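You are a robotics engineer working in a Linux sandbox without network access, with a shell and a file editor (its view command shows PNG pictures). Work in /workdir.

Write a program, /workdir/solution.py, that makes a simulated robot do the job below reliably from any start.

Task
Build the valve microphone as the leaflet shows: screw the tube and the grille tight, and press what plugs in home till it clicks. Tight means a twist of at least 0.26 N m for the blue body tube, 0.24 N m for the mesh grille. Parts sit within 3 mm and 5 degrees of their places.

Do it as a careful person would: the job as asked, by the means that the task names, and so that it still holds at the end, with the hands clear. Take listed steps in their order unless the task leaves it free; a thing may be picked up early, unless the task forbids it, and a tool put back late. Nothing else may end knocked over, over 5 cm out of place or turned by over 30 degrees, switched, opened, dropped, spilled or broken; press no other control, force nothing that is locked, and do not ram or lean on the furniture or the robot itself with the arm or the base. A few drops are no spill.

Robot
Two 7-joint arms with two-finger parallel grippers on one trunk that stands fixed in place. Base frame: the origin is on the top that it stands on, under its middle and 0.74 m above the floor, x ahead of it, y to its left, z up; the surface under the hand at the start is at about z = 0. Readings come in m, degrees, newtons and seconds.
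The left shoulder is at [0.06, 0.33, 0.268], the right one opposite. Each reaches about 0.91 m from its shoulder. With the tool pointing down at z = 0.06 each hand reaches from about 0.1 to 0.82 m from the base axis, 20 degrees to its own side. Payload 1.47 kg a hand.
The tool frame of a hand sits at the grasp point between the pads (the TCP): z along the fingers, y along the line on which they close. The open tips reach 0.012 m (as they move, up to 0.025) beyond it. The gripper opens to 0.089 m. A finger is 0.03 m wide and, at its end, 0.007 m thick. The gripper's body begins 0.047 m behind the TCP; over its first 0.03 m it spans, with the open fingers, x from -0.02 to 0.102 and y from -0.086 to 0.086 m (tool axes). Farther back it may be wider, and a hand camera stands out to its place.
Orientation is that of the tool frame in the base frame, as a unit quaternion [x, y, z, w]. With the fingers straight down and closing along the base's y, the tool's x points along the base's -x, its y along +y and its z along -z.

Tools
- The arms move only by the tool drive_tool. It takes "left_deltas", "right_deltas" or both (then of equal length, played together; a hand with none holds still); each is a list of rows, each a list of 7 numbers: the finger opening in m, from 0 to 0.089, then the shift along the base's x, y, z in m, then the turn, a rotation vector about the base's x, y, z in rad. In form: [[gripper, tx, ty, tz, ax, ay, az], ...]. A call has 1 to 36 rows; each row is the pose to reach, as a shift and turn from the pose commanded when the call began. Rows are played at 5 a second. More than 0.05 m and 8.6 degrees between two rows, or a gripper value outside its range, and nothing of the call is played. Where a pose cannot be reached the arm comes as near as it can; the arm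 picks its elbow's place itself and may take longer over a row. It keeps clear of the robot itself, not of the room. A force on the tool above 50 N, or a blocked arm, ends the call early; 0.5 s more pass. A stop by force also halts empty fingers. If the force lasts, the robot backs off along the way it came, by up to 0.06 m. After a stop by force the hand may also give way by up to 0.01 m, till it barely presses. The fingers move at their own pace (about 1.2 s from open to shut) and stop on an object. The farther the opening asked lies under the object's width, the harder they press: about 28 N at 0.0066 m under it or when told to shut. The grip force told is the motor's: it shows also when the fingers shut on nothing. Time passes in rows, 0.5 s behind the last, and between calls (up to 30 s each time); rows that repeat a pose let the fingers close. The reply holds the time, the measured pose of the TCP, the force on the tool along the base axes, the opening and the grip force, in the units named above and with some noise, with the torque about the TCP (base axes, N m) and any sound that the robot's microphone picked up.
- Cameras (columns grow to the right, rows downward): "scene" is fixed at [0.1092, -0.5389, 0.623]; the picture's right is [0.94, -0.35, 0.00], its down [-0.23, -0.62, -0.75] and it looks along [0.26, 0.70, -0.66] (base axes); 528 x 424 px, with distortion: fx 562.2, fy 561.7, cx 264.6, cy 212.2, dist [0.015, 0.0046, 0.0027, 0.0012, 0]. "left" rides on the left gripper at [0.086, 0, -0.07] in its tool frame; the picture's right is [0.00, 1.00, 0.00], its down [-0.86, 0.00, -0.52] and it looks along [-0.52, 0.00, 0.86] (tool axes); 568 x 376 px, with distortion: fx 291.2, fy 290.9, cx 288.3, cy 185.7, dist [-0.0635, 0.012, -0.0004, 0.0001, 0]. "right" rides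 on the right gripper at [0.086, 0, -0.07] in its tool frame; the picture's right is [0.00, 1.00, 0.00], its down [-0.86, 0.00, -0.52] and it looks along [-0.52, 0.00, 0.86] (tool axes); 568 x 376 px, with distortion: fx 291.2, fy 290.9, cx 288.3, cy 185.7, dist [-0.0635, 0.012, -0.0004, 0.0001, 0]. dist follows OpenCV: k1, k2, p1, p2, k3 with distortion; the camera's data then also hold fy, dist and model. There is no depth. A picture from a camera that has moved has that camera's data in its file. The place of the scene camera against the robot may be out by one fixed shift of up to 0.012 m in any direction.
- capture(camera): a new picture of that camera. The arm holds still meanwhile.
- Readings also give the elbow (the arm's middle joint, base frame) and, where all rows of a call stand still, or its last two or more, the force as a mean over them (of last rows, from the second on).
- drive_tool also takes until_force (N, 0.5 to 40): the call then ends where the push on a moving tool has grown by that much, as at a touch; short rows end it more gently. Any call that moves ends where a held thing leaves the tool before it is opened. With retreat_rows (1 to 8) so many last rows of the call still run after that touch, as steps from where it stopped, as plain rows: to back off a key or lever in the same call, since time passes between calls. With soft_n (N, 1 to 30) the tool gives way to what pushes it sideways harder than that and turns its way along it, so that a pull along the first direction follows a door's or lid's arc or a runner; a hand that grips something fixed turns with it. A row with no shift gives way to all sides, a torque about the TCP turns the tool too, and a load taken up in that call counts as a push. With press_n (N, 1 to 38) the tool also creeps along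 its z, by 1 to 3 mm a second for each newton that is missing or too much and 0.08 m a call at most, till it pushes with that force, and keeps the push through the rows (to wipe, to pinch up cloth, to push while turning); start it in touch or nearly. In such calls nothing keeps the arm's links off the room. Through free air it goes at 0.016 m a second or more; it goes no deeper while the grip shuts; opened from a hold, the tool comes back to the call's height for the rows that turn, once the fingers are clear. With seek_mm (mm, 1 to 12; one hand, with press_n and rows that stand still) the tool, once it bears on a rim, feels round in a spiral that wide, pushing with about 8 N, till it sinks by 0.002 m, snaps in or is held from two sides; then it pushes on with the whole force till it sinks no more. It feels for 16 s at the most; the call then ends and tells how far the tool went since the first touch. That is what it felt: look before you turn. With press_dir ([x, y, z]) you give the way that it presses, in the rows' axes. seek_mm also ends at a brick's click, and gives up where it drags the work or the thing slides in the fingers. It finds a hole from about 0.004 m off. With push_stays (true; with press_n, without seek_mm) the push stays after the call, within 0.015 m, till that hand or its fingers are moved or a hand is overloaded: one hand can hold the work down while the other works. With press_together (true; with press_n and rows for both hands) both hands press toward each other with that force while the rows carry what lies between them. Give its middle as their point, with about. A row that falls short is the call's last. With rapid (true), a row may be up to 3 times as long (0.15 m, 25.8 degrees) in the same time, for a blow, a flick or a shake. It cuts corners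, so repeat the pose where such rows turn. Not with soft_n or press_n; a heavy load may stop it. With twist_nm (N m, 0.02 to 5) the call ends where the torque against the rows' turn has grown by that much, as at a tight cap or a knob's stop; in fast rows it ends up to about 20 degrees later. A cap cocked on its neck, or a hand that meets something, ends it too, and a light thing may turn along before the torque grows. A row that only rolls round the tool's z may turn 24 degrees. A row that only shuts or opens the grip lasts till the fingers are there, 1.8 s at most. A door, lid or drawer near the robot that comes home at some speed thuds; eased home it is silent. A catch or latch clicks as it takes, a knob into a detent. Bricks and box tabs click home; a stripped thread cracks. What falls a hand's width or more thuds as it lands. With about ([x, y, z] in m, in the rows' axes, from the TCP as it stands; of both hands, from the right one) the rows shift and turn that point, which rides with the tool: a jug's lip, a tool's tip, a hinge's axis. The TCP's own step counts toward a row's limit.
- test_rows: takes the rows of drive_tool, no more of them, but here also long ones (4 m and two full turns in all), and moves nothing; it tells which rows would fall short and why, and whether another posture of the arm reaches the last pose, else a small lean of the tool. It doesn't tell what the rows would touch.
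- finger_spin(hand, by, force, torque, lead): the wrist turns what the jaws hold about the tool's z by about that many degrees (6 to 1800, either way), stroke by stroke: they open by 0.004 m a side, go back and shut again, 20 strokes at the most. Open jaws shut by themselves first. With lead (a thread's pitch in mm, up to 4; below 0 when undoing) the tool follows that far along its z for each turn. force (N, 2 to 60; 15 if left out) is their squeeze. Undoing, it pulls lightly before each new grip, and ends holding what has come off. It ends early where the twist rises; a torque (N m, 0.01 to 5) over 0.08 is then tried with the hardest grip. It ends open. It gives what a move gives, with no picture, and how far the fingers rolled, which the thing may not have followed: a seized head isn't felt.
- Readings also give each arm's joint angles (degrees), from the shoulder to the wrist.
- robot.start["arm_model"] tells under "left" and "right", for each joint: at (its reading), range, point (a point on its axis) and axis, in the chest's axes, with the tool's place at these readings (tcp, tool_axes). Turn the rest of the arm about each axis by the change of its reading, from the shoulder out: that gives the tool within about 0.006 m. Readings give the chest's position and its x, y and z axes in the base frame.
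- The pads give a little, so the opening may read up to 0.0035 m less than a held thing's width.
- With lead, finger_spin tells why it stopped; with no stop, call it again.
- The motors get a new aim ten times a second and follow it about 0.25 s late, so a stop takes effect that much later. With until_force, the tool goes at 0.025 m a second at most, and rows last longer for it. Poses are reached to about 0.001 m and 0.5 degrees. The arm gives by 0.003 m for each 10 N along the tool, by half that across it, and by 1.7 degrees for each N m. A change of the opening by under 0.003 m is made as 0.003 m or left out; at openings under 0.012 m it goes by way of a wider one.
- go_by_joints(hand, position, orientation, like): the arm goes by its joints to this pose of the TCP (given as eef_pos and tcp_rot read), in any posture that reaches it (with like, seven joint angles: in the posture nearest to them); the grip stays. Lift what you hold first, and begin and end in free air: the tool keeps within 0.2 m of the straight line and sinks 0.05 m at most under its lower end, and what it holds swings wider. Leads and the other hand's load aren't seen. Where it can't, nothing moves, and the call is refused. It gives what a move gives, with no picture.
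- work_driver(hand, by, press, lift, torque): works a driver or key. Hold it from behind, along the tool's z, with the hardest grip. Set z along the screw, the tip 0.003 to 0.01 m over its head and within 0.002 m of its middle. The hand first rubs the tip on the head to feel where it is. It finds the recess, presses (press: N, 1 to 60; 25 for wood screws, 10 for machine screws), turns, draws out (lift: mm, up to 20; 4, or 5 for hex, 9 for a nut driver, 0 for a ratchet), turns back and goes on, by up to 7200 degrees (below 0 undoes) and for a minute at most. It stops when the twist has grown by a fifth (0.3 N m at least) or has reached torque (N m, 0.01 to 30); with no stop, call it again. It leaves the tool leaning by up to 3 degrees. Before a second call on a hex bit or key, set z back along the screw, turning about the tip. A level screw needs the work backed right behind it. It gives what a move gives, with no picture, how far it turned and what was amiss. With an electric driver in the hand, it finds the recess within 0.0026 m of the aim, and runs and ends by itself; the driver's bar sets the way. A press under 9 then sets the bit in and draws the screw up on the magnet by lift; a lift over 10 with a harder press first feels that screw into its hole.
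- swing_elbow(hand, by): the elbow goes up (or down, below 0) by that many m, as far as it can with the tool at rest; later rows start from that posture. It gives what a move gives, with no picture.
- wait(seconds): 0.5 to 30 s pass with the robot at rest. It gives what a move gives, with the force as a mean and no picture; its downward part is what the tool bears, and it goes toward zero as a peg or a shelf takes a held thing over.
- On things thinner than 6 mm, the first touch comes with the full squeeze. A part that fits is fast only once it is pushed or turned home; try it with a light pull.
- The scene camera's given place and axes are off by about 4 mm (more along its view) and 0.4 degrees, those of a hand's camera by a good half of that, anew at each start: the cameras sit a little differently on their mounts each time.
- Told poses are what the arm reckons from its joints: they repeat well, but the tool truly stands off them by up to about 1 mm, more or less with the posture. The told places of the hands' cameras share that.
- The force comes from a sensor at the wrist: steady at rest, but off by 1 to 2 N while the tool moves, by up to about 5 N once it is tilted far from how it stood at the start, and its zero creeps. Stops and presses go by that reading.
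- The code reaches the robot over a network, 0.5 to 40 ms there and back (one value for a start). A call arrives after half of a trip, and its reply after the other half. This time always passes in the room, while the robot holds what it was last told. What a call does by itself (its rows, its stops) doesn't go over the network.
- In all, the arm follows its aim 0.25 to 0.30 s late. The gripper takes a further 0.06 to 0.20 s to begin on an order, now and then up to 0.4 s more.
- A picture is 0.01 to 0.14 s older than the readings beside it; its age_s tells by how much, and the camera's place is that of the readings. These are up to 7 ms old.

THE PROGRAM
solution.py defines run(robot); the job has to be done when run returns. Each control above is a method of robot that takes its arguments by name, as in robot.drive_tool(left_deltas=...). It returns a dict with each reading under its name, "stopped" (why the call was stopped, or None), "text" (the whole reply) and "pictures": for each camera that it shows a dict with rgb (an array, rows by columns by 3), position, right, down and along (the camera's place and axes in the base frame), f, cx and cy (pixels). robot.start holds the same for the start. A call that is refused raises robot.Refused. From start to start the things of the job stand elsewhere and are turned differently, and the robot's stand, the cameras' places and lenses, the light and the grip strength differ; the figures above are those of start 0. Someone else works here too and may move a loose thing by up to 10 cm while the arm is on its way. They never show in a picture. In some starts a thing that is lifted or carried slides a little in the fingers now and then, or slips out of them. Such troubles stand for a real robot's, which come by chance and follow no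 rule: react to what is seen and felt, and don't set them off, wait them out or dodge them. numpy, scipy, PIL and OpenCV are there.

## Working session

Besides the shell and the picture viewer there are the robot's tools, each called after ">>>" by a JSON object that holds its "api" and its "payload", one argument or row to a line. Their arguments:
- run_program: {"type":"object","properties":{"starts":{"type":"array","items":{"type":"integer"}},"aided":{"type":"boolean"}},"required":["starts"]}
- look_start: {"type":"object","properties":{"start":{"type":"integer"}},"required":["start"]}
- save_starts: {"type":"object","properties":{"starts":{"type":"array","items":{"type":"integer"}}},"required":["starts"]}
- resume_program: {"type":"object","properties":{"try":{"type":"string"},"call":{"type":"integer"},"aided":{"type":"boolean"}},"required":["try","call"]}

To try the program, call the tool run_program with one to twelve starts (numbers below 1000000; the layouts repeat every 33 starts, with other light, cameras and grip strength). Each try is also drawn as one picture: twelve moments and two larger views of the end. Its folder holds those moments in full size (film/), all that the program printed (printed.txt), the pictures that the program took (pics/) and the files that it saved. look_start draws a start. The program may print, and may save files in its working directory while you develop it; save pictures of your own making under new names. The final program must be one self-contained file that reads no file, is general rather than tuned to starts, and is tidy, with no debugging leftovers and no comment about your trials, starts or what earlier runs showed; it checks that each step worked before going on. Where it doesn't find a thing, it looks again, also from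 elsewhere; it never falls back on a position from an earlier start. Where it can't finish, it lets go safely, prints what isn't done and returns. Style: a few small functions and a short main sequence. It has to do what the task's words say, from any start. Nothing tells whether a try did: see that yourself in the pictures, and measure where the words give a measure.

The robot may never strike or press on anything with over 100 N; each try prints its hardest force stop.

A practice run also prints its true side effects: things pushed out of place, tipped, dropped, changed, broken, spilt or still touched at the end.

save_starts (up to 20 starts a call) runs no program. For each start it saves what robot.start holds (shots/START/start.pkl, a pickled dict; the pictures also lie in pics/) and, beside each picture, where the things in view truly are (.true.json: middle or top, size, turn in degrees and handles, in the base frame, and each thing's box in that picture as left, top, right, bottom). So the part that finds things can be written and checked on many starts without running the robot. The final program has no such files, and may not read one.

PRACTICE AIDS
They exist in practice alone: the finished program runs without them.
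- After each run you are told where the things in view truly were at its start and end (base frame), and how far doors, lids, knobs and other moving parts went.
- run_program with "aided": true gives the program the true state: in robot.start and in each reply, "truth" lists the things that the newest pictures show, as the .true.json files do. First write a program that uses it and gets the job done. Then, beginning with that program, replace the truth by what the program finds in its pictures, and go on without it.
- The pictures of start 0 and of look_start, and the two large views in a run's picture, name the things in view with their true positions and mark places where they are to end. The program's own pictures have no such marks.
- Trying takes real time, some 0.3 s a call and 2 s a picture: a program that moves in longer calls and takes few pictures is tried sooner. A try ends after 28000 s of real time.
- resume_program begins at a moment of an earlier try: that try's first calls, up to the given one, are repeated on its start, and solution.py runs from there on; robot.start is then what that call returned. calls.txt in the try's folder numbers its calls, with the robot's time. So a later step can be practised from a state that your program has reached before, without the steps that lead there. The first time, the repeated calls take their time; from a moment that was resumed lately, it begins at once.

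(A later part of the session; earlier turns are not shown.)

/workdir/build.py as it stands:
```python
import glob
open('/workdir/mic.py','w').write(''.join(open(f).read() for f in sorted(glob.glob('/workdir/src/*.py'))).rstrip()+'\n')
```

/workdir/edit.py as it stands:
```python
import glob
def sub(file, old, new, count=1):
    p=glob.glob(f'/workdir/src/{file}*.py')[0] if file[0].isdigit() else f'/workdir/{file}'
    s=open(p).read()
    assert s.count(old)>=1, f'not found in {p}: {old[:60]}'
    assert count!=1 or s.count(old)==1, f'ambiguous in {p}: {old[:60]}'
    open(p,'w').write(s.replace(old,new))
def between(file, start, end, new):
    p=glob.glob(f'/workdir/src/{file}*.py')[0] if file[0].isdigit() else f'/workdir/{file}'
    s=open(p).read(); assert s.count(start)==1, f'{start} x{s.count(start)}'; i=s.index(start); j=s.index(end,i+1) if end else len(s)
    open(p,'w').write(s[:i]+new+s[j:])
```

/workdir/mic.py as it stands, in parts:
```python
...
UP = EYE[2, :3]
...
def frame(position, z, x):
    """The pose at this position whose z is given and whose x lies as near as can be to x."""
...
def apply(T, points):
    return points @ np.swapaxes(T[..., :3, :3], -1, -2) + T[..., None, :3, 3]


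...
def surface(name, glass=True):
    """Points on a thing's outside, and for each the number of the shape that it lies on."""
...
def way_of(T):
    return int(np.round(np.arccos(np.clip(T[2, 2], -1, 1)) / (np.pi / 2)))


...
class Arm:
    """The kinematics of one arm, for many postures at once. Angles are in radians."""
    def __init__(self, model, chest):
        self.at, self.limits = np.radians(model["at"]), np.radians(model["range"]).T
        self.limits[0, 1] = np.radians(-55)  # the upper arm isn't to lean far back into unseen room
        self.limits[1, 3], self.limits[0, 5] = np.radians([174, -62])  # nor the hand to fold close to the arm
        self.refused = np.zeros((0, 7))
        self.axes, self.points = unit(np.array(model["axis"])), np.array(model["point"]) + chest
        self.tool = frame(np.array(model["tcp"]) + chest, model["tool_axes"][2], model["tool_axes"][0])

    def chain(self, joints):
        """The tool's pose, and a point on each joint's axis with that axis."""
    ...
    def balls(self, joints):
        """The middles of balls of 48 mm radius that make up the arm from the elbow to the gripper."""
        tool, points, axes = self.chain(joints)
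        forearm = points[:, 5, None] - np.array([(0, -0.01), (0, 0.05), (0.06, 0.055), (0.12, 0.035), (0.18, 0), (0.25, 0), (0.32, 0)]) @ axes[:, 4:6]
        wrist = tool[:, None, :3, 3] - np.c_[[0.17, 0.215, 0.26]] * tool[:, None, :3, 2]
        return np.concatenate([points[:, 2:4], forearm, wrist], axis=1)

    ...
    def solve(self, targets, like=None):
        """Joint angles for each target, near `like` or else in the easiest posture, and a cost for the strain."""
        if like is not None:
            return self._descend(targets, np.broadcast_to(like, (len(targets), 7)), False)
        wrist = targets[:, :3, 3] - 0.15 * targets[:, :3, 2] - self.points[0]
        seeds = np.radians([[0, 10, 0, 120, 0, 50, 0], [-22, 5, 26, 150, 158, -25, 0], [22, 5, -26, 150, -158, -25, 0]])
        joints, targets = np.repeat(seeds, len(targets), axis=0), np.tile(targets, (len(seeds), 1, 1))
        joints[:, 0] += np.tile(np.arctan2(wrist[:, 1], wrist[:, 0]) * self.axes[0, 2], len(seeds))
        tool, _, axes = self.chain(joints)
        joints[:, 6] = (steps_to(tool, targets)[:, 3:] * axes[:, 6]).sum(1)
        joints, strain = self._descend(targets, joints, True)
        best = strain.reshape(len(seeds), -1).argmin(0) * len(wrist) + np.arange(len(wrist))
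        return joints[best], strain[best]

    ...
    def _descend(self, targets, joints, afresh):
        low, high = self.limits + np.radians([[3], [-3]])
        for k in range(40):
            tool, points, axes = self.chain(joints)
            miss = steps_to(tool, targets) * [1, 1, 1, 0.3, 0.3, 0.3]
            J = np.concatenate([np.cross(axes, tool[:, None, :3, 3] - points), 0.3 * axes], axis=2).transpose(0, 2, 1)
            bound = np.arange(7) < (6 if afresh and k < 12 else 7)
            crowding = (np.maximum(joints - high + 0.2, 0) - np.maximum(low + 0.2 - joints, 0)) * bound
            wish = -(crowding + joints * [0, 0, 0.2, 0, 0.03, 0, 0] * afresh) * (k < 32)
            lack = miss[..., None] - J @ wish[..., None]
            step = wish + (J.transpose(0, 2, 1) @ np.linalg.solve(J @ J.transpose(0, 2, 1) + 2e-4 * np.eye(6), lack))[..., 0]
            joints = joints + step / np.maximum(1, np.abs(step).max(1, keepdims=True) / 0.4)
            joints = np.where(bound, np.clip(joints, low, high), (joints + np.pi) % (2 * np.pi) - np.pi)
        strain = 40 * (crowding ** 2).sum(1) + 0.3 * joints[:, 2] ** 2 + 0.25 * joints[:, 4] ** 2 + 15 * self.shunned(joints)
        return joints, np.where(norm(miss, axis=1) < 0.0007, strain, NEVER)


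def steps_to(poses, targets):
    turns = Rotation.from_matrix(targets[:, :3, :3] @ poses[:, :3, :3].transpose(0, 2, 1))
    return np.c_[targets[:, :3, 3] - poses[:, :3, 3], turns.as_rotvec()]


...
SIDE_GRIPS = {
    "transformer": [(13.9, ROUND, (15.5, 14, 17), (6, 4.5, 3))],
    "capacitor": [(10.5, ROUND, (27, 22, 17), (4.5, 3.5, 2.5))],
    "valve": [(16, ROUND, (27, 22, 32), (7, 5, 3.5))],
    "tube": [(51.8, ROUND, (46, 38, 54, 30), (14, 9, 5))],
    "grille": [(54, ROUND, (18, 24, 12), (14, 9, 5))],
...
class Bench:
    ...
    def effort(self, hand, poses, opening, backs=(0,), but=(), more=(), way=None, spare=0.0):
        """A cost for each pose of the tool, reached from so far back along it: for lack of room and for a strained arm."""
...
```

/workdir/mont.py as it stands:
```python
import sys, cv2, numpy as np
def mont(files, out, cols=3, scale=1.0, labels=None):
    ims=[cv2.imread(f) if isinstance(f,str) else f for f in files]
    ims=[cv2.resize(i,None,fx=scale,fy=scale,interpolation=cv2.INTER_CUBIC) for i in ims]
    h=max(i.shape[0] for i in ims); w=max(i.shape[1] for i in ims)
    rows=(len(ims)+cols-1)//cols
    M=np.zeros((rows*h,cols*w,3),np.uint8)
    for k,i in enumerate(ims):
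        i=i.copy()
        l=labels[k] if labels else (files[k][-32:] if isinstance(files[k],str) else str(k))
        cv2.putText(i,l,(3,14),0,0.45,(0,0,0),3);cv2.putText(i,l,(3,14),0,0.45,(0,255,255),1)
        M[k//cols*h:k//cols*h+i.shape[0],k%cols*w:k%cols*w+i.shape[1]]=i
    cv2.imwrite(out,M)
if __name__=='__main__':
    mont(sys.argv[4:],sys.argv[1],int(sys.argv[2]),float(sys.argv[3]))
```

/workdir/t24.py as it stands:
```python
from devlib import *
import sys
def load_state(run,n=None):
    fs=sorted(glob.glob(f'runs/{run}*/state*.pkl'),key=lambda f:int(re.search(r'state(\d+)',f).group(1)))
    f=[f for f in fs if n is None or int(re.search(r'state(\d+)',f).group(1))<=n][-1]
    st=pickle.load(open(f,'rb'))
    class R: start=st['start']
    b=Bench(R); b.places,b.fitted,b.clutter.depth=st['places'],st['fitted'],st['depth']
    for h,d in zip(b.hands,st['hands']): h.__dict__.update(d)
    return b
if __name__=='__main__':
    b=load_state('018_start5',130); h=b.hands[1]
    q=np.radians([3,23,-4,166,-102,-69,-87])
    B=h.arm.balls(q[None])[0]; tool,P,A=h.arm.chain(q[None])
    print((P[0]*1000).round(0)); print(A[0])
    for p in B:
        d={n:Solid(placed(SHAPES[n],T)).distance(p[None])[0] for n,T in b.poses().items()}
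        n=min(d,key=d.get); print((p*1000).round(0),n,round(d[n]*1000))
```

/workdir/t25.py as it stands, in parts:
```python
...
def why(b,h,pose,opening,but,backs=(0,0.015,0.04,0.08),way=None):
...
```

>>> {"api": "run_program", "payload": {
  "starts": [1,4,5,7,8,9],
  "aided": true
}}

```text
start 1: the program ran to its end; ended at 805 s after 460 calls; force stops 0; side effects: none; picture: runs/025_start1/film.png
truly, at the start (base frame, m): microphone base middle [0.364, 0.062, 0.042], turned 3.0 degrees; rubber ring middle [0.421, 0.279, 0.011], turned 2.0 degrees; brass ring middle [0.259, -0.096, 0.013], turned -95.0 degrees; copper transformer middle [0.297, 0.257, 0.016], turned 121.0 degrees; red capacitor middle [0.405, 0.218, 0.014], turned -60.0 degrees; glass valve middle [0.258, 0.415, 0.008], turned 124.0 degrees; circuit board middle [0.336, 0.173, 0.009], turned 63.0 degrees; blue body tube middle [0.437, -0.121, 0.031], turned -74.0 degrees; gold capsule middle [0.323, -0.201, 0.015], turned -178.0 degrees; mesh grille middle [0.332, -0.382, 0.027], turned -60.0 degrees; metal post middle [0.37, -0.197, 0.072], turned -90.0 degrees; pop screen middle [0.37, -0.28, 0.062], turned -90.0 degrees; microphone leaflet middle [0.598, -0.003, 0.133], turned -91.0 degrees; purple parts board middle [0.31, -0.205, 0.017], turned -90.0 degrees; beige parts board middle [0.31, 0.285, 0.011], turned -90.0 degrees; cassette case middle [0.663, -0.304, 0.026], turned -93.0 degrees
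truly, at the end (base frame, m): microphone base middle [0.364, 0.062, 0.042], turned 3.0 degrees; rubber ring middle [0.421, 0.279, 0.011], turned 2.0 degrees; brass ring middle [0.259, -0.096, 0.013], turned -95.0 degrees; copper transformer middle [0.356, 0.073, 0.092], turned -92.0 degrees; red capacitor middle [0.372, 0.073, 0.099], turned -162.0 degrees; glass valve middle [0.258, 0.415, 0.008], turned 124.0 degrees; circuit board middle [0.336, 0.173, 0.009], turned 63.0 degrees; blue body tube middle [0.437, -0.121, 0.031], turned -74.0 degrees; gold capsule middle [0.323, -0.201, 0.015], turned -178.0 degrees; mesh grille middle [0.332, -0.382, 0.027], turned -60.0 degrees; metal post middle [0.37, -0.197, 0.072], turned -90.0 degrees; pop screen middle [0.37, -0.28, 0.062], turned -90.0 degrees; beige parts board middle [0.31, 0.285, 0.011], turned -90.0 degrees; microphone leaflet middle [0.598, -0.003, 0.133], turned -91.0 degrees; purple parts board middle [0.31, -0.205, 0.017], turned -90.0 degrees
capacitor: the capacitor did not click home
valve: no hand reaches the valve
valve: no hand reaches the valve
valve: no hand reaches the valve
Traceback (most recent call last):
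  File "solution.py", line 1765, in run
    persist(bench, fit_part, name)
    ~~~~~~~^^^^^^^^^^^^^^^^^^^^^^^
  File "solution.py", line 1647, in persist
    raise Trouble(f"gave up on the {name}")
<run_path>.Trouble: gave up on the valve

start 4: the program ran to its end; ended at 294 s after 151 calls; force stops 0; side effects: none; picture: runs/025_start4/film.png
truly, at the start (base frame, m): microphone base middle [0.265, 0.183, 0.042], turned -80.0 degrees; rubber ring middle [0.377, 0.498, 0.01], turned 22.0 degrees; brass ring middle [0.242, 0.024, 0.013], turned -149.0 degrees; copper transformer middle [0.171, 0.357, 0.016], turned -9.0 degrees; red capacitor middle [0.21, 0.47, 0.014], turned 59.0 degrees; glass valve middle [0.207, 0.576, 0.008], turned -167.0 degrees; circuit board middle [0.359, 0.364, 0.013], turned -167.0 degrees; blue body tube middle [0.332, 0.022, 0.035], turned 66.0 degrees; mesh grille middle [0.234, -0.23, 0.027], turned -26.0 degrees; metal post middle [0.32, -0.047, 0.072], turned -90.0 degrees; pop screen middle [0.32, -0.13, 0.062], turned -90.0 degrees; microphone leaflet middle [0.556, 0.163, 0.133], turned -91.0 degrees; teal t-shirt middle [0.564, 0.683, 0.048], its own corners (two of the hem, then the upper outer ends) [[0.47, 0.674, 0.008], [0.574, 0.702, 0.006], [0.483, 0.554, 0.016], [0.495, 0.742, 0.005]], the middle of its top edge [0.674, 0.65, 0.009], 12% lying open; beige parts board middle [0.26, 0.435, 0.011], turned -90.0 degrees; cassette case middle [0.613, -0.154, 0.026], turned -93.0 degrees; purple parts board middle [0.26, -0.055, 0.017], turned -90.0 degrees
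truly, at the end (base frame, m): microphone base middle [0.265, 0.183, 0.042], turned -80.0 degrees; rubber ring middle [0.377, 0.498, 0.01], turned 22.0 degrees; brass ring middle [0.242, 0.024, 0.013], turned -149.0 degrees; copper transformer middle [0.171, 0.357, 0.016], turned -9.0 degrees; red capacitor middle [0.21, 0.47, 0.014], turned 59.0 degrees; glass valve middle [0.207, 0.576, 0.008], turned -167.0 degrees; circuit board middle [0.359, 0.364, 0.013], turned -167.0 degrees; blue body tube middle [0.332, 0.022, 0.035], turned 66.0 degrees; gold capsule middle [0.198, -0.146, 0.015], turned 142.0 degrees; mesh grille middle [0.234, -0.23, 0.027], turned -26.0 degrees; metal post middle [0.32, -0.047, 0.072], turned -90.0 degrees; pop screen middle [0.32, -0.13, 0.062], turned -90.0 degrees; microphone leaflet middle [0.556, 0.163, 0.133], turned -91.0 degrees; purple parts board middle [0.26, -0.055, 0.017], turned -90.0 degrees; beige parts board middle [0.26, 0.435, 0.011], turned -90.0 degrees; cassette case middle [0.613, -0.154, 0.026], turned -93.0 degrees
transformer: no hand reaches the transformer
transformer: no hand reaches the transformer
transformer: no hand reaches the transformer
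Traceback (most recent call last):
  File "solution.py", line 1765, in run
    persist(bench, fit_part, name)
    ~~~~~~~^^^^^^^^^^^^^^^^^^^^^^^
  File "solution.py", line 1647, in persist
    raise Trouble(f"gave up on the {name}")
<run_path>.Trouble: gave up on the transformer

start 5: the program ran to its end; ended at 1513 s after 915 calls; force stops 1, the hardest at 50 N; side effects: washing basket was pushed out of place; picture: runs/025_start5/film.png
truly, at the start (base frame, m): microphone base middle [0.263, 0.0, 0.042], turned 121.0 degrees; rubber ring middle [0.314, 0.293, 0.013], turned -123.0 degrees; brass ring middle [0.2, -0.18, 0.013], turned -90.0 degrees; copper transformer middle [0.349, 0.22, 0.016], turned 44.0 degrees; red capacitor middle [0.332, 0.173, 0.014], turned 166.0 degrees; glass valve middle [0.218, 0.314, 0.017], turned -165.0 degrees; circuit board middle [0.265, 0.176, 0.013], turned -26.0 degrees; blue body tube middle [0.32, -0.18, 0.057], turned -90.0 degrees; gold capsule middle [0.273, -0.345, 0.015], turned -15.0 degrees; mesh grille middle [0.22, -0.412, 0.03], turned -107.0 degrees; metal post middle [0.32, -0.247, 0.072], turned -90.0 degrees; pop screen middle [0.32, -0.33, 0.062], turned -90.0 degrees; microphone leaflet middle [0.495, -0.02, 0.133], turned -86.0 degrees; purple parts board middle [0.26, -0.255, 0.017], turned -90.0 degrees; beige parts board middle [0.26, 0.235, 0.011], turned -90.0 degrees; cassette case middle [0.613, -0.354, 0.026], turned -93.0 degrees
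truly, at the end (base frame, m): microphone base middle [0.263, 0.0, 0.042], turned 115.0 degrees; rubber ring middle [0.263, 0.0, 0.065], turned -130.0 degrees; brass ring middle [0.263, 0.001, 0.152], turned 39.0 degrees; circuit board middle [0.263, 0.0, 0.125], turned -66.0 degrees; blue body tube middle [0.263, 0.0, 0.117], turned -97.0 degrees; gold capsule middle [0.263, 0.0, 0.186], turned -63.0 degrees; mesh grille middle [0.434, -0.494, 0.027], turned -22.0 degrees; metal post middle [0.32, -0.247, 0.072], turned -90.0 degrees; pop screen middle [0.32, -0.33, 0.062], turned -90.0 degrees; purple parts board middle [0.26, -0.255, 0.017], turned -90.0 degrees; microphone leaflet middle [0.495, -0.02, 0.133], turned -86.0 degrees; cassette case middle [0.613, -0.354, 0.026], turned -93.0 degrees; cassette case middle [0.615, -0.35, 0.009], turned -84.0 degrees; grey basket middle [0.201, 0.653, 0.035], turned -88.0 degrees; cream basket middle [0.572, 0.6, 0.04], turned -90.0 degrees; cassette case middle [0.61, -0.51, 0.009], turned -102.0 degrees
circuit board: the left arm was stopped on its way
grille: the grille is not where it was
grille: the grille is not where it was
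grille: the grille is not where it was
Traceback (most recent call last):
  File "solution.py", line 1765, in run
    persist(bench, fit_part, name)
    ~~~~~~~^^^^^^^^^^^^^^^^^^^^^^^
  File "solution.py", line 1647, in persist
    raise Trouble(f"gave up on the {name}")
<run_path>.Trouble: gave up on the grille

start 7: the program ran to its end; ended at 1122 s after 666 calls; force stops 0; side effects: none; picture: runs/025_start7/film.png
truly, at the start (base frame, m): microphone base middle [0.318, -0.038, 0.042], turned 177.0 degrees; rubber ring middle [0.303, 0.251, 0.013], turned -174.0 degrees; brass ring middle [0.233, -0.206, 0.013], turned -114.0 degrees; copper transformer middle [0.388, 0.327, 0.007], turned -73.0 degrees; red capacitor middle [0.281, 0.197, 0.014], turned -167.0 degrees; glass valve middle [0.25, 0.245, 0.037], turned -90.0 degrees; circuit board middle [0.399, 0.22, 0.01], turned 101.0 degrees; blue body tube middle [0.356, -0.147, 0.026], turned 79.0 degrees; gold capsule middle [0.328, -0.322, 0.015], turned 81.0 degrees; mesh grille middle [0.312, -0.429, 0.035], turned -174.0 degrees; metal post middle [0.37, -0.297, 0.072], turned -90.0 degrees; pop screen middle [0.37, -0.38, 0.062], turned -90.0 degrees; beige parts board middle [0.31, 0.185, 0.011], turned -90.0 degrees; microphone leaflet middle [0.556, -0.04, 0.133], turned -94.0 degrees; purple parts board middle [0.31, -0.305, 0.017], turned -90.0 degrees; teal t-shirt middle [0.614, 0.432, 0.048], its own corners (two of the hem, then the upper outer ends) [[0.52, 0.424, 0.008], [0.625, 0.451, 0.006], [0.533, 0.303, 0.016], [0.545, 0.492, 0.005]], the middle of its top edge [0.724, 0.4, 0.009], 12% lying open
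truly, at the end (base frame, m): microphone base middle [0.318, -0.038, 0.042], turned 177.0 degrees; rubber ring middle [0.303, 0.251, 0.013], turned -174.0 degrees; brass ring middle [0.233, -0.206, 0.013], turned -114.0 degrees; copper transformer middle [0.324, -0.05, 0.092], turned -2.0 degrees; red capacitor middle [0.308, -0.048, 0.099], turned 10.0 degrees; glass valve middle [0.318, -0.026, 0.105], turned -116.0 degrees; circuit board middle [0.399, 0.22, 0.01], turned 101.0 degrees; blue body tube middle [0.356, -0.147, 0.026], turned 79.0 degrees; gold capsule middle [0.328, -0.322, 0.015], turned 81.0 degrees; mesh grille middle [0.312, -0.429, 0.035], turned -174.0 degrees; metal post middle [0.37, -0.297, 0.072], turned -90.0 degrees; pop screen middle [0.37, -0.38, 0.062], turned -90.0 degrees; beige parts board middle [0.31, 0.185, 0.011], turned -90.0 degrees; microphone leaflet middle [0.556, -0.04, 0.133], turned -94.0 degrees
capacitor: the capacitor did not click home
valve: the left arm found no way
valve: the left arm found no way
circuit board: no hand reaches the circuit board
circuit board: no hand reaches the circuit board
circuit board: no hand reaches the circuit board
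Traceback (most recent call last):
  File "solution.py", line 1765, in run
    persist(bench, fit_part, name)
    ~~~~~~~^^^^^^^^^^^^^^^^^^^^^^^
  File "solution.py", line 1647, in persist
    raise Trouble(f"gave up on the {name}")
<run_path>.Trouble: gave up on the circuit board

start 8: the program ran to its end; ended at 443 s after 256 calls; force stops 0; side effects: none; picture: runs/025_start8/film.png
truly, at the start (base frame, m): microphone base middle [0.33, 0.06, 0.042], turned 90.0 degrees; rubber ring middle [0.349, 0.297, 0.013], turned 113.0 degrees; brass ring middle [0.309, -0.129, 0.013], turned -151.0 degrees; copper transformer middle [0.361, 0.192, 0.016], turned 47.0 degrees; red capacitor middle [0.264, 0.429, 0.006], turned 130.0 degrees; glass valve middle [0.258, 0.355, 0.037], turned -92.0 degrees; circuit board middle [0.277, 0.252, 0.016], turned 11.0 degrees; blue body tube middle [0.404, -0.116, 0.035], turned -114.0 degrees; gold capsule middle [0.347, -0.242, 0.015], turned -57.0 degrees; mesh grille middle [0.33, -0.327, 0.035], turned -158.0 degrees; metal post middle [0.39, -0.192, 0.072], turned -84.0 degrees; pop screen middle [0.399, -0.275, 0.062], turned -84.0 degrees; microphone leaflet middle [0.606, 0.062, 0.133], turned -93.0 degrees; purple parts board middle [0.331, -0.206, 0.017], turned -84.0 degrees; beige parts board middle [0.316, 0.293, 0.011], turned -92.0 degrees; cassette case middle [0.663, -0.304, 0.026], turned -93.0 degrees
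truly, at the end (base frame, m): microphone base middle [0.33, 0.06, 0.042], turned 90.0 degrees; rubber ring middle [0.349, 0.297, 0.013], turned 113.0 degrees; brass ring middle [0.309, -0.129, 0.013], turned -151.0 degrees; copper transformer middle [0.319, 0.053, 0.092], turned -176.0 degrees; red capacitor middle [0.264, 0.429, 0.006], turned 130.0 degrees; glass valve middle [0.258, 0.355, 0.037], turned -92.0 degrees; circuit board middle [0.277, 0.252, 0.016], turned 11.0 degrees; blue body tube middle [0.404, -0.116, 0.035], turned -114.0 degrees; gold capsule middle [0.347, -0.242, 0.015], turned -57.0 degrees; mesh grille middle [0.33, -0.327, 0.035], turned -158.0 degrees; metal post middle [0.39, -0.192, 0.072], turned -84.0 degrees; pop screen middle [0.399, -0.275, 0.062], turned -84.0 degrees; microphone leaflet middle [0.606, 0.062, 0.133], turned -93.0 degrees; beige parts board middle [0.316, 0.293, 0.011], turned -92.0 degrees; purple parts board middle [0.331, -0.206, 0.017], turned -84.0 degrees
capacitor: no hand reaches the capacitor
capacitor: no hand reaches the capacitor
capacitor: no hand reaches the capacitor
Traceback (most recent call last):
  File "solution.py", line 1765, in run
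    persist(bench, fit_part, name)
    ~~~~~~~^^^^^^^^^^^^^^^^^^^^^^^
  File "solution.py", line 1647, in persist
    raise Trouble(f"gave up on the {name}")
<run_path>.Trouble: gave up on the capacitor

start 9: the program ran to its end; ended at 451 s after 257 calls; force stops 0; side effects: none; picture: runs/025_start9/film.png
truly, at the start (base frame, m): microphone base middle [0.279, -0.06, 0.042], turned 97.0 degrees; rubber ring middle [0.306, 0.235, 0.013], turned 71.0 degrees; brass ring middle [0.239, -0.206, 0.013], turned -90.0 degrees; red capacitor middle [0.424, 0.292, 0.006], turned 106.0 degrees; glass valve middle [0.25, 0.245, 0.037], turned -90.0 degrees; circuit board middle [0.23, 0.078, 0.01], turned 64.0 degrees; blue body tube middle [0.345, -0.232, 0.035], turned 71.0 degrees; gold capsule middle [0.297, -0.342, 0.015], turned -168.0 degrees; mesh grille middle [0.318, -0.463, 0.027], turned 102.0 degrees; metal post middle [0.37, -0.297, 0.072], turned -90.0 degrees; pop screen middle [0.37, -0.38, 0.062], turned -90.0 degrees; purple parts board middle [0.31, -0.305, 0.017], turned -90.0 degrees; beige parts board middle [0.31, 0.185, 0.011], turned -90.0 degrees; microphone leaflet middle [0.573, -0.066, 0.133], turned -86.0 degrees; cassette case middle [0.663, -0.404, 0.026], turned -93.0 degrees; cassette case middle [0.665, -0.4, 0.009], turned -84.0 degrees
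truly, at the end (base frame, m): microphone base middle [0.279, -0.06, 0.042], turned 97.0 degrees; rubber ring middle [0.306, 0.235, 0.013], turned 71.0 degrees; brass ring middle [0.239, -0.206, 0.013], turned -90.0 degrees; copper transformer middle [0.269, -0.069, 0.092], turned -61.0 degrees; red capacitor middle [0.424, 0.292, 0.006], turned 106.0 degrees; glass valve middle [0.25, 0.245, 0.037], turned -90.0 degrees; circuit board middle [0.23, 0.078, 0.01], turned 64.0 degrees; blue body tube middle [0.345, -0.232, 0.035], turned 71.0 degrees; gold capsule middle [0.297, -0.342, 0.015], turned -168.0 degrees; mesh grille middle [0.318, -0.463, 0.027], turned 102.0 degrees; metal post middle [0.37, -0.297, 0.072], turned -90.0 degrees; pop screen middle [0.37, -0.38, 0.062], turned -90.0 degrees; beige parts board middle [0.31, 0.185, 0.011], turned -90.0 degrees; microphone leaflet middle [0.573, -0.066, 0.133], turned -86.0 degrees
capacitor: no hand reaches the capacitor
capacitor: no hand reaches the capacitor
capacitor: no hand reaches the capacitor
Traceback (most recent call last):
  File "solution.py", line 1765, in run
    persist(bench, fit_part, name)
    ~~~~~~~^^^^^^^^^^^^^^^^^^^^^^^
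  File "solution.py", line 1647, in persist
    raise Trouble(f"gave up on the {name}")
<run_path>.Trouble: gave up on the capacitor
```

```bash
cd /workdir; cat > t26.py <<'E'
from t25 import *
def best(b,name,n=3):
    T=b.places[name]
    if name in SIDE_GRIPS and way_of(T)==1: T=frame(T[:3,3],T[:3,2],UP)
    way=way_of(T)*(name in SIDE_GRIPS)
    gs=(top_grasps,side_grasps,foot_grasps)[way](name)
    P=T@np.array([g.pose for g in gs]); O=np.array([g.width+2*g.gap for g in gs]); ok=np.flatnonzero(P[:,2,2]<-0.4)
    mic.RISKY=1e9
    print(name,(centre_of(name,T)*1000).round(),T[:3,2].round(2),len(ok))
    for h in b.hands:
        c=b.effort(h,P[ok],O[ok],(0,0.015,0.04,0.08),[name]); seen=set()
        for k in np.argsort(c)[:n]:
            g=gs[ok[k]]; print(' ',h.side,g.kind,round(g.cost,1),'eff',round(c[k],1),P[ok[k]][:3,2].round(2),why(b,h,P[ok[k]],O[ok[k]],[name]))
    mic.RISKY=14
def centre_of(name,T):
    p=surface(name)[0]; return apply(T,((p.min(0)+p.max(0))/2)[None])[0]
if __name__=='__main__':
    for run,name in (('025_start1','valve'),('025_start4','transformer'),('025_start7','circuit board'),('025_start8','capacitor'),('025_start9','capacitor')):
        b=load_state(run); best(b,name,2)
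E
export OMP_NUM_THREADS=1 OPENBLAS_NUM_THREADS=1; python t26.py
```

```text
valve [259. 415.   8.] [-0.61  0.79 -0.01] 1458
  left (16, -78) 2.9 eff 63.1 [-0.07 -0.32 -0.94] strain 0.6; table/arm 62.5
  left (16, 78) 2.9 eff 63.1 [-0.07 -0.32 -0.94] strain 0.6; table/arm 62.5
  right (16, 114) 3.2 eff 54.2 [-0.24  0.32 -0.92] strain 0.0; beige board 54.1 at [-15. -20.  15.]; table 46.9 at [-13. -20.  25.]
  right (16, -114) 3.2 eff 54.2 [-0.24  0.32 -0.92] strain 0.0; beige board 54.1 at [15. 16. 15.]; table 46.9 at [13. 16. 25.]Traceback (most recent call last):
  File "/workdir/t26.py", line 19, in <module>
    b=load_state(run); best(b,name,2)
                       ~~~~^^^^^^^^^^
  File "/workdir/t26.py", line 3, in best
    T=b.places[name]
      ~~~~~~~~^^^^^^
KeyError: 'transformer'
```

View /workdir/runs/025_start5/film.png

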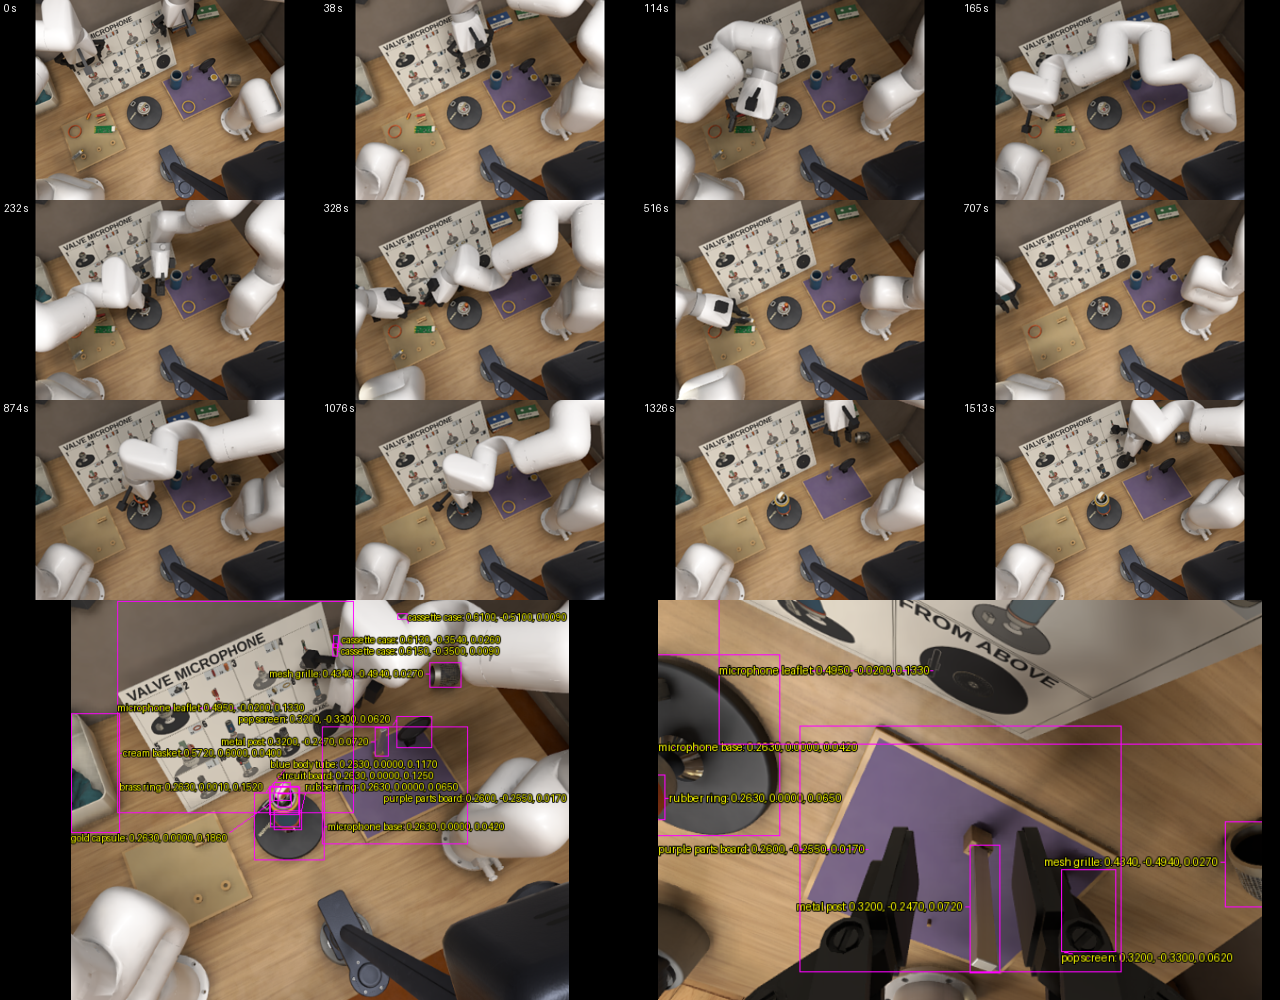

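```bash
cd /workdir; cat > t27.py <<'E'
from t26 import *
b=load_state('025_start1'); h=b.hands[0]
print(np.degrees(h.arm.limits).round())
for z in (0.01,):
  for r in np.arange(0.10,0.32,0.02):
    P=np.array([frame([0.06+r*np.cos(a),0.33+r*np.sin(a),z],[0,0,-1],[np.cos(y),np.sin(y),0]) for a in (0.4,) for y in np.radians([0,90,180,270])])
    j,c=h.arm.solve(P)
    print(round(r,2),c.round(1),np.degrees(j[0]).round(), (h.arm.balls(j)[0,:,2].min()*1000).round())
print((h.arm.points*1000).round(), h.arm.axes.round(2), np.degrees(h.arm.at))
E
export OMP_NUM_THREADS=1 OPENBLAS_NUM_THREADS=1; python t27.py; grep -n "REFUSED" runs/*/log.txt | sed 's/.*REFUSED//' | cut -c1-220 | sort | uniq | tail -30
```

```text
[[-175.  -55. -175.   -3. -175.  -62. -175.]
 [ 175.  118.  175.  174.  175.  178.  175.]]
0.1 [100. 100. 100. 100.] [-23. -52.   0. 171.   0.  54. -23.] 236.0
0.12 [4.5 4.5 4.5 4.5] [ -57.   -6.   28.  169. -170.  -16.  141.] -50.0
0.14 [100. 100. 100. 100.] [-23. -52.   0. 171.   0.  48. -23.] 236.0
0.16 [100. 100. 100. 100.] [-23. -52.   0. 171.   0.  45. -23.] 236.0
0.18 [100. 100. 100. 100.] [-23. -52.   0. 171.   0.  42. -23.] 236.0
0.2 [3.3 3.3 3.3 3.3] [   2.    7.  -28.  154. -170.  -20.  144.] -44.0
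0.22 [2.6 2.6 2.6 2.6] [   1.   10.  -28.  150. -167.  -22.  141.] -41.0
0.24 [2.3 2.3 2.3 2.3] [  -1.   13.  -27.  146. -165.  -23.  139.] -38.0
0.26 [2.2 2.2 2.2 2.2] [  -2.   16.  -26.  142. -163.  -25.  138.] -34.0
0.28 [0.8 0.8 0.8 0.8] [-23.  -4.  -0. 167.   0.  16. -23.] -50.0
0.3 [0.2 0.2 0.2 0.2] [-23.  -1.  -0. 164.   0.  17. -23.] -49.0
[[ 60. 330. 268.]
 [ 60. 330. 268.]
 [ 34. 538. 472.]
 [ 74. 517. 499.]
 [336. 304. 595.]
 [336. 304. 595.]
 [390. 249. 498.]] [[ 0.    0.   -1.  ]
 [ 0.99  0.12  0.  ]
 [ 0.09 -0.71 -0.7 ]
 [ 0.65  0.57 -0.5 ]
 [-0.7   0.71 -0.08]
 [ 0.72  0.7  -0.  ]
 [-0.    0.    1.  ]] [  82.94  -45.75  -44.48  120.61  -30.23   94.64 -134.27]
 go_by_joints left [  13.   -8.   16.   93.   -7.   80. -118.]: it found no way there; nothing moved
 go_by_joints left [  55.   55.   -4.   26.  -10.  123. -111.]: it found no way there; nothing moved
 go_by_joints left [  56.   43.   -1.   61.   -8.   95. -121.]: it found no way there; nothing moved
 go_by_joints left [  56.   49.   -1.   47.   -8.  120. -123.]: it found no way there; nothing moved
 go_by_joints left [  68.   52.  -14.   11.    7.  130. -156.]: it found no way there; nothing moved
 go_by_joints left [  69.   41.  -26.   28.  -12.  126. -121.]: it found no way there; nothing moved
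 go_by_joints left [  69.   43.  -26.   26.   18.  126. -107.]: it found no way there; nothing moved
 go_by_joints left [  76.   53.   -0.   41.    4.   90. -143.]: it found no way there; nothing moved
 go_by_joints left [  87.   -1.  -12.  118.   10.  173. -167.]: it found no way there; nothing moved
 go_by_joints left [  90.  -42.  -56.  126.   -5.  172. -170.]: it found no way there; nothing moved
 go_by_joints left [  92.  -49.  -45.  142.   30.  171. -145.]: it found no way there; nothing moved
 go_by_joints left [ 81.  36. -26.  30.   0. 112. -94.]: it found no way there; nothing moved
 go_by_joints right [  41.   13.   -3.  117. -115.  -38.   80.]: it found no way there; nothing moved
 go_by_joints right [ 22. -18.  20. 118. -93.   5. -29.]: it found no way there; nothing moved
 go_by_joints right [ 45. -15.   0. 133. -83.   9. -45.]: it found no way there; nothing moved
 go_by_joints {'hand': 'left'}: it found no way there; nothing moved
 go_by_joints {'hand': 'right'}: it found no way there; nothing moved
```

```bash
cd /workdir; cat > t28.py <<'E'
from devlib import *
import collections
out=collections.defaultdict(list)
for s in range(40):
    st=pickle.load(open(f'shots/{s}/start.pkl','rb'))
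    for side in ('left','right'):
        a=Arm(st['arm_model'][side],np.array(st['chest position']))
        t,P,A=(x[0] for x in a.chain(np.zeros((1,7))))
        out[side,str(np.round(A).astype(int).tolist()),str(((P-P[0])*100).round().astype(int).tolist()), str(t[:3,:3].round().astype(int).tolist()),str(((t[:3,3]-P[0])*100).round())].append(s)
for k,v in out.items(): print(*k,v,sep='\n  ')
E
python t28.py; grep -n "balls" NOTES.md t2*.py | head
```

```text
left
  [[0, 0, -1], [0, 1, 0], [0, 0, -1], [0, 1, 0], [0, 0, -1], [0, 1, 0], [0, 0, -1]]
  [[0, 0, 0], [0, 0, 0], [0, 0, 29], [5, 0, 29], [-3, 0, 64], [-3, 0, 64], [-10, 0, 73]]
  [[-1, 0, 0], [0, -1, 0], [0, 0, 1]]
  [-10.   0.  88.]
  [0, 24, 32]
right
  [[0, 0, 1], [0, 1, 0], [0, 0, 1], [0, 1, 0], [0, 0, 1], [0, 1, 0], [0, 0, 1]]
  [[0, 0, 0], [0, 0, 0], [0, 0, 29], [5, 0, 29], [-2, 0, 64], [-2, 0, 64], [-10, 0, 73]]
  [[-1, 0, 0], [0, -1, 0], [0, 0, 1]]
  [-10.  -0.  88.]
  [0, 10, 11, 13, 17, 30, 31, 35]
left
  [[0, 0, -1], [0, 1, 0], [0, 0, -1], [0, 1, 0], [0, 0, -1], [0, 1, 0], [0, 0, -1]]
  [[0, 0, 0], [0, 0, 0], [0, 0, 29], [5, 0, 29], [-3, 0, 64], [-3, 0, 64], [-10, 0, 73]]
  [[-1, 0, 0], [0, -1, 0], [0, 0, 1]]
  [-10.  -0.  88.]
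  [1, 3, 6, 7, 10, 15, 16, 21, 29]
right
  [[0, 0, 1], [0, 1, 0], [0, 0, 1], [0, 1, 0], [0, 0, 1], [0, 1, 0], [0, 0, 1]]
  [[0, 0, 0], [0, 0, 0], [0, 0, 29], [5, 0, 29], [-2, 0, 64], [-2, 0, 64], [-10, 0, 73]]
  [[-1, 0, 0], [0, -1, 0], [0, 0, 1]]
  [-10.   0.  88.]
  [1, 3, 8, 9, 12, 14, 16, 18, 20, 21, 23, 25, 29, 32, 34]
left
  [[0, 0, -1], [0, 1, 0], [0, 0, -1], [0, 1, 0], [0, 0, -1], [0, 1, 0], [0, 0, -1]]
  [[0, 0, 0], [0, 0, 0], [0, 0, 29], [5, 0, 29], [-2, 0, 64], [-2, 0, 64], [-10, 0, 73]]
  [[-1, 0, 0], [0, -1, 0], [0, 0, 1]]
  [-10.   0.  88.]
  [2, 5, 8, 9, 12, 14, 19, 20, 23, 26, 27, 28, 31, 34, 35, 37, 38, 39]
right
  [[0, 0, 1], [0, 1, 0], [0, 0, 1], [0, 1, 0], [0, 0, 1], [0, 1, 0], [0, 0, 1]]
  [[0, 0, 0], [0, 0, 0], [0, 0, 29], [5, 0, 29], [-3, 0, 64], [-3, 0, 64], [-10, 0, 73]]
  [[-1, 0, 0], [0, -1, 0], [0, 0, 1]]
  [-10.  -0.  88.]
  [2, 4, 15, 22, 26, 27, 28, 33, 36, 38]
left
  [[0, 0, -1], [0, 1, 0], [0, 0, -1], [0, 1, 0], [0, 0, -1], [0, 1, 0], [0, 0, -1]]
  [[0, 0, 0], [0, 0, 0], [0, 0, 29], [5, 0, 29], [-2, 0, 64], [-2, 0, 64], [-10, 0, 73]]
  [[-1, 0, 0], [0, -1, 0], [0, 0, 1]]
  [-10.  -0.  88.]
  [4, 11, 13, 17, 18, 22, 25, 30, 33, 36]
right
  [[0, 0, 1], [0, 1, 0], [0, 0, 1], [0, 1, 0], [0, 0, 1], [0, 1, 0], [0, 0, 1]]
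  [[0, 0, 0], [0, 0, 0], [0, 0, 29], [5, 0, 29], [-3, 0, 64], [-3, 0, 64], [-10, 0, 73]]
  [[-1, 0, 0], [0, -1, 0], [0, 0, 1]]
  [-10.   0.  88.]
  [5, 6, 7, 19, 24, 37, 39]
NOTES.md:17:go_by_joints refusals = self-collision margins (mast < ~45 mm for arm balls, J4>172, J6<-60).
t24.py:14:    B=h.arm.balls(q[None])[0]; tool,P,A=h.arm.chain(q[None])
t25.py:7:    P=np.concatenate([apply(backed(pose,k,way),pts) for k in backs])+[0,0,0.0025]; M=np.tile(m,len(backs)); B=h.arm.balls(j)[0]
t27.py:8:    print(round(r,2),c.round(1),np.degrees(j[0]).round(), (h.arm.balls(j)[0,:,2].min()*1000).round())
```

```bash
cd /workdir; python - <<'E'
from edit import *
sub('50',"""        forearm = points[:, 5, None] - np.array([(0, -0.01), (0, 0.05), (0.06, 0.055), (0.12, 0.035), (0.18, 0), (0.25, 0), (0.32, 0)]) @ axes[:, 4:6]
""","""        offsets = np.array([(0, -0.01), (0, 0.05), (0.06, 0.055), (0.12, 0.035), (0.18, 0), (0.25, 0), (0.32, 0)])
        forearm = points[:, 5, None] - offsets * [self.sense, 1] @ axes[:, 4:6]
""")
sub('50',"""        self.tool = frame(np.array(model""","""        self.sense = np.sign(self.axes[0, 2])  # the left arm counts its rolling joints the other way
        self.tool = frame(np.array(model""")
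sub('50',"wrist[:, 0]) * self.axes[0, 2], len(seeds))","wrist[:, 0]) * self.sense, len(seeds))")
E
python build.py; cat > t27.py <<'E'
from t26 import *
b=load_state('025_start1'); h=b.hands[0]
for r in np.arange(0.10,0.24,0.02):
    P=np.array([frame([0.06+r*np.cos(0.4),0.33+r*np.sin(0.4),0.01],[0,0,-1],[1,0,0])])
    out=[]
    for seed in ([-22,5,26,150,158,-25,0],[-45,5,40,160,150,-25,0],[-70,15,60,160,150,-25,0],[0,-20,20,165,100,0,0]):
        q=np.radians([seed]); q[:,0]-=0.4
        tool,_,axes=h.arm.chain(q); q[:,6]=(steps_to(tool,P)[:,3:]*axes[:,6]).sum(1)
        j,c=h.arm._descend(P,q,True); out.append(f'{c[0]:.1f} {np.degrees(j[0]).round().astype(int)} {norm(steps_to(h.arm.chain(j)[0],P)[0,:3])*1000:.0f}')
    print(round(r,2),*out,sep=' | ')
E
export OMP_NUM_THREADS=1 OPENBLAS_NUM_THREADS=1; python t27.py
```

```text
0.1 | 100.0 [ -5  -9 -13 171 172 -16 170] 20 | 100.0 [ -5  -9 -13 171 172 -16 170] 20 | 100.0 [ -5  -9 -13 171 172 -16 170] 20 | 100.0 [-24 -52  -1 171  -1  54 -23] 204
0.12 | 100.0 [  0  -5 -19 169 172 -16 167] 4 | 100.0 [  0  -5 -19 169 172 -16 167] 4 | 100.0 [  0  -5 -19 169 172 -16 167] 4 | 100.0 [-23 -52   0 171   0  51 -23] 205
0.14 | 100.0 [ -8  -2 -14 165 172 -17 160] 16 | 100.0 [ -9  -2 -13 165 172 -17 160] 16 | 100.0 [-11  -2 -11 165 172 -17 159] 16 | 100.0 [-23 -52   1 171   1  48 -23] 205
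0.16 | 100.0 [-34   1  12 161 172 -18 159] 18 | 100.0 [-35   1  13 161 172 -18 159] 18 | 100.0 [-37   1  14 161 172 -18 159] 17 | 100.0 [-23 -52   2 171   3  45 -24] 206
0.18 | 100.0 [-43   4  23 157 172 -19 164] 7 | 100.0 [-44   4  23 157 172 -19 164] 7 | 100.0 [-44   4  23 157 172 -19 164] 7 | 100.0 [-24 -52   5 171   6  42 -25] 207
0.2 | 100.0 [-41   7  21 154 172 -20 166] 2 | 100.0 [-41   7  21 154 172 -20 166] 2 | 100.0 [-41   7  21 154 172 -20 167] 2 | 100.0 [-27 -31   8 171  10  26 -28] 147
0.22 | 4.3 [-38  10  18 150 172 -21 167] 0 | 4.3 [-38  10  18 150 172 -21 167] 0 | 4.3 [-38  10  18 150 172 -21 167] 0 | 100.0 [-26 -18   5 171   5  19 -26] 92
```

```bash
cd /workdir; python - <<'E'
from edit import *
sub('50',"""            step = wish + (J.transpose(0, 2, 1) @ np.linalg.solve(J @ J.transpose(0, 2, 1) + 2e-4 * np.eye(6), lack))[..., 0]
""","""            shares = J.transpose(0, 2, 1) * np.exp(-100 * crowding ** 2)[..., None]
            step = wish + (shares @ np.linalg.solve(J @ shares + 2e-4 * np.eye(6), lack))[..., 0]
""")
E
python build.py; export OMP_NUM_THREADS=1 OPENBLAS_NUM_THREADS=1; python t27.py; sed -i "s/(('025_start1','valve'),('025_start4','transformer'),/(('025_start1','valve'),/" t26.py; python t26.py
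```

```text
0.1 | 100.0 [  20  -11  -30  171  161  -17 -172] 26 | 100.0 [  20  -11  -30  171  161  -17 -172] 26 | 100.0 [  19  -11  -30  171  161  -17 -172] 26 | 100.0 [-23 -52   0 171   0  53 -23] 209
0.12 | 6.2 [ 10  -6 -27 169 170 -16 172] 0 | 5.1 [  31   -8  -43  170  160  -17 -172] 0 | 6.6 [-148    9  137  170  160  -17 -172] 0 | 100.0 [-23 -52   0 171   0  50 -23] 206
0.14 | 5.4 [ 34  -4 -52 165 170 -17 171] 0 | 3.7 [-123    9  113  167  152  -18 -163] 0 | 3.7 [-123    9  113  167  152  -18 -163] 0 | 100.0 [-19 -52  21 171  26  51 -26] 204
0.16 | 5.1 [-88   3  69 161 170 -18 171] 0 | 5.1 [-88   3  69 161 170 -18 171] 0 | 5.1 [-88   3  69 161 170 -18 171] 0 | 100.0 [-47 -52  64 171  67  52 -53] 153
0.18 | 4.8 [-63   5  44 158 169 -19 172] 0 | 4.8 [-63   5  44 158 169 -19 172] 0 | 4.8 [-63   5  44 158 169 -19 172] 0 | 100.0 [-66 -52  78 171  77  53 -65] 89
0.2 | 4.6 [-50   8  32 154 168 -20 172] 0 | 4.6 [-50   8  32 154 168 -20 172] 0 | 4.6 [-50   8  32 154 168 -20 172] 0 | 100.0 [-76 -52  83 171  79  53 -70] 45
0.22 | 4.5 [-45  10  26 150 168 -21 172] 0 | 4.5 [-45  10  26 150 168 -21 172] 0 | 4.5 [-45  10  26 150 168 -21 172] 0 | 100.0 [-83 -49  85 171  78  50 -72] 10
valve [259. 415.   8.] [-0.61  0.79 -0.01] 1458
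  left (16, -66) 3.9 eff 0.5 [ 0.07 -0.47 -0.88] strain 0.5
  left (16, -66) 3.5 eff 0.5 [ 0.07 -0.47 -0.88] strain 0.5
  right (16, 114) 3.2 eff 54.2 [-0.24  0.32 -0.92] strain 0.0; beige board 54.1 at [-15. -20.  15.]; table 46.9 at [-13. -20.  25.]
  right (16, -114) 3.2 eff 54.2 [-0.24  0.32 -0.92] strain 0.0; beige board 54.1 at [15. 16. 15.]; table 46.9 at [13. 16. 25.]
circuit board [399. 220.   9.] [ 0.98  0.2  -0.  ] 128
  left (22, 30) 4.7 eff 186.3 [-0.85 -0.17 -0.5 ] strain 0.0; table 52.6 at [104.  11. -81.]; clutter 1530.5 at [16. 22. -2.]; clutter/arm 186.3
  left (22, 30) 4.5 eff 186.3 [-0.85 -0.17 -0.5 ] strain 0.0; table 52.6 at [104.  11. -81.]; clutter 1584.7 at [ 4. 30. -3.]; clutter/arm 186.3
  right (22, -75) 3.7 eff 100.0 [-0.26 -0.04 -0.96] strain 100.0; clutter 321.1 at [-16. -22. -11.]
  right (22, -75) 3.4 eff 100.0 [-0.26 -0.04 -0.96] strain 100.0; clutter 587.8 at [-12. -30.  -3.]
capacitor [263. 429.   5.] [ 0.74  0.67 -0.02] 1458
  left (10.5, -66) 3.3 eff 0.1 [-0.47 -0.11 -0.87] strain 0.0
  left (10.5, -66) 3.8 eff 0.1 [-0.16 -0.46 -0.87] strain 0.1
  right (10.5, 90) 1.3 eff 24.9 [-0.35  0.36 -0.87] strain 0.1; beige board 16.0 at [-15.  15.  15.]; table 24.9 at [13. 15. 25.]
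  right (10.5, -90) 1.3 eff 25.1 [-0.35  0.36 -0.87] strain 0.2; beige board 16.0 at [ 15. -15.  15.]; table 24.9 at [-13. -15.  25.]
capacitor [423. 290.   6.] [-0.23  0.97 -0.04] 1458
  left (10.5, -66) 3.4 eff 1.4 [-0.13 -0.48 -0.87] strain 0.1; beige board 1.3 at [-13.  13.  25.]
  left (10.5, -66) 3.1 eff 1.9 [-0.13 -0.48 -0.87] strain 0.1; beige board 1.8 at [-13.  13.  25.]
  right (10.5, -90) 1.4 eff 38.7 [ 0.01 -0.04 -1.  ] strain 0.0; beige board 38.7 at [-13.  13.  25.]
  right (10.5, 90) 1.4 eff 38.7 [ 0.01 -0.04 -1.  ] strain 0.0; beige board 38.7 at [ 13. -17.  25.]
```

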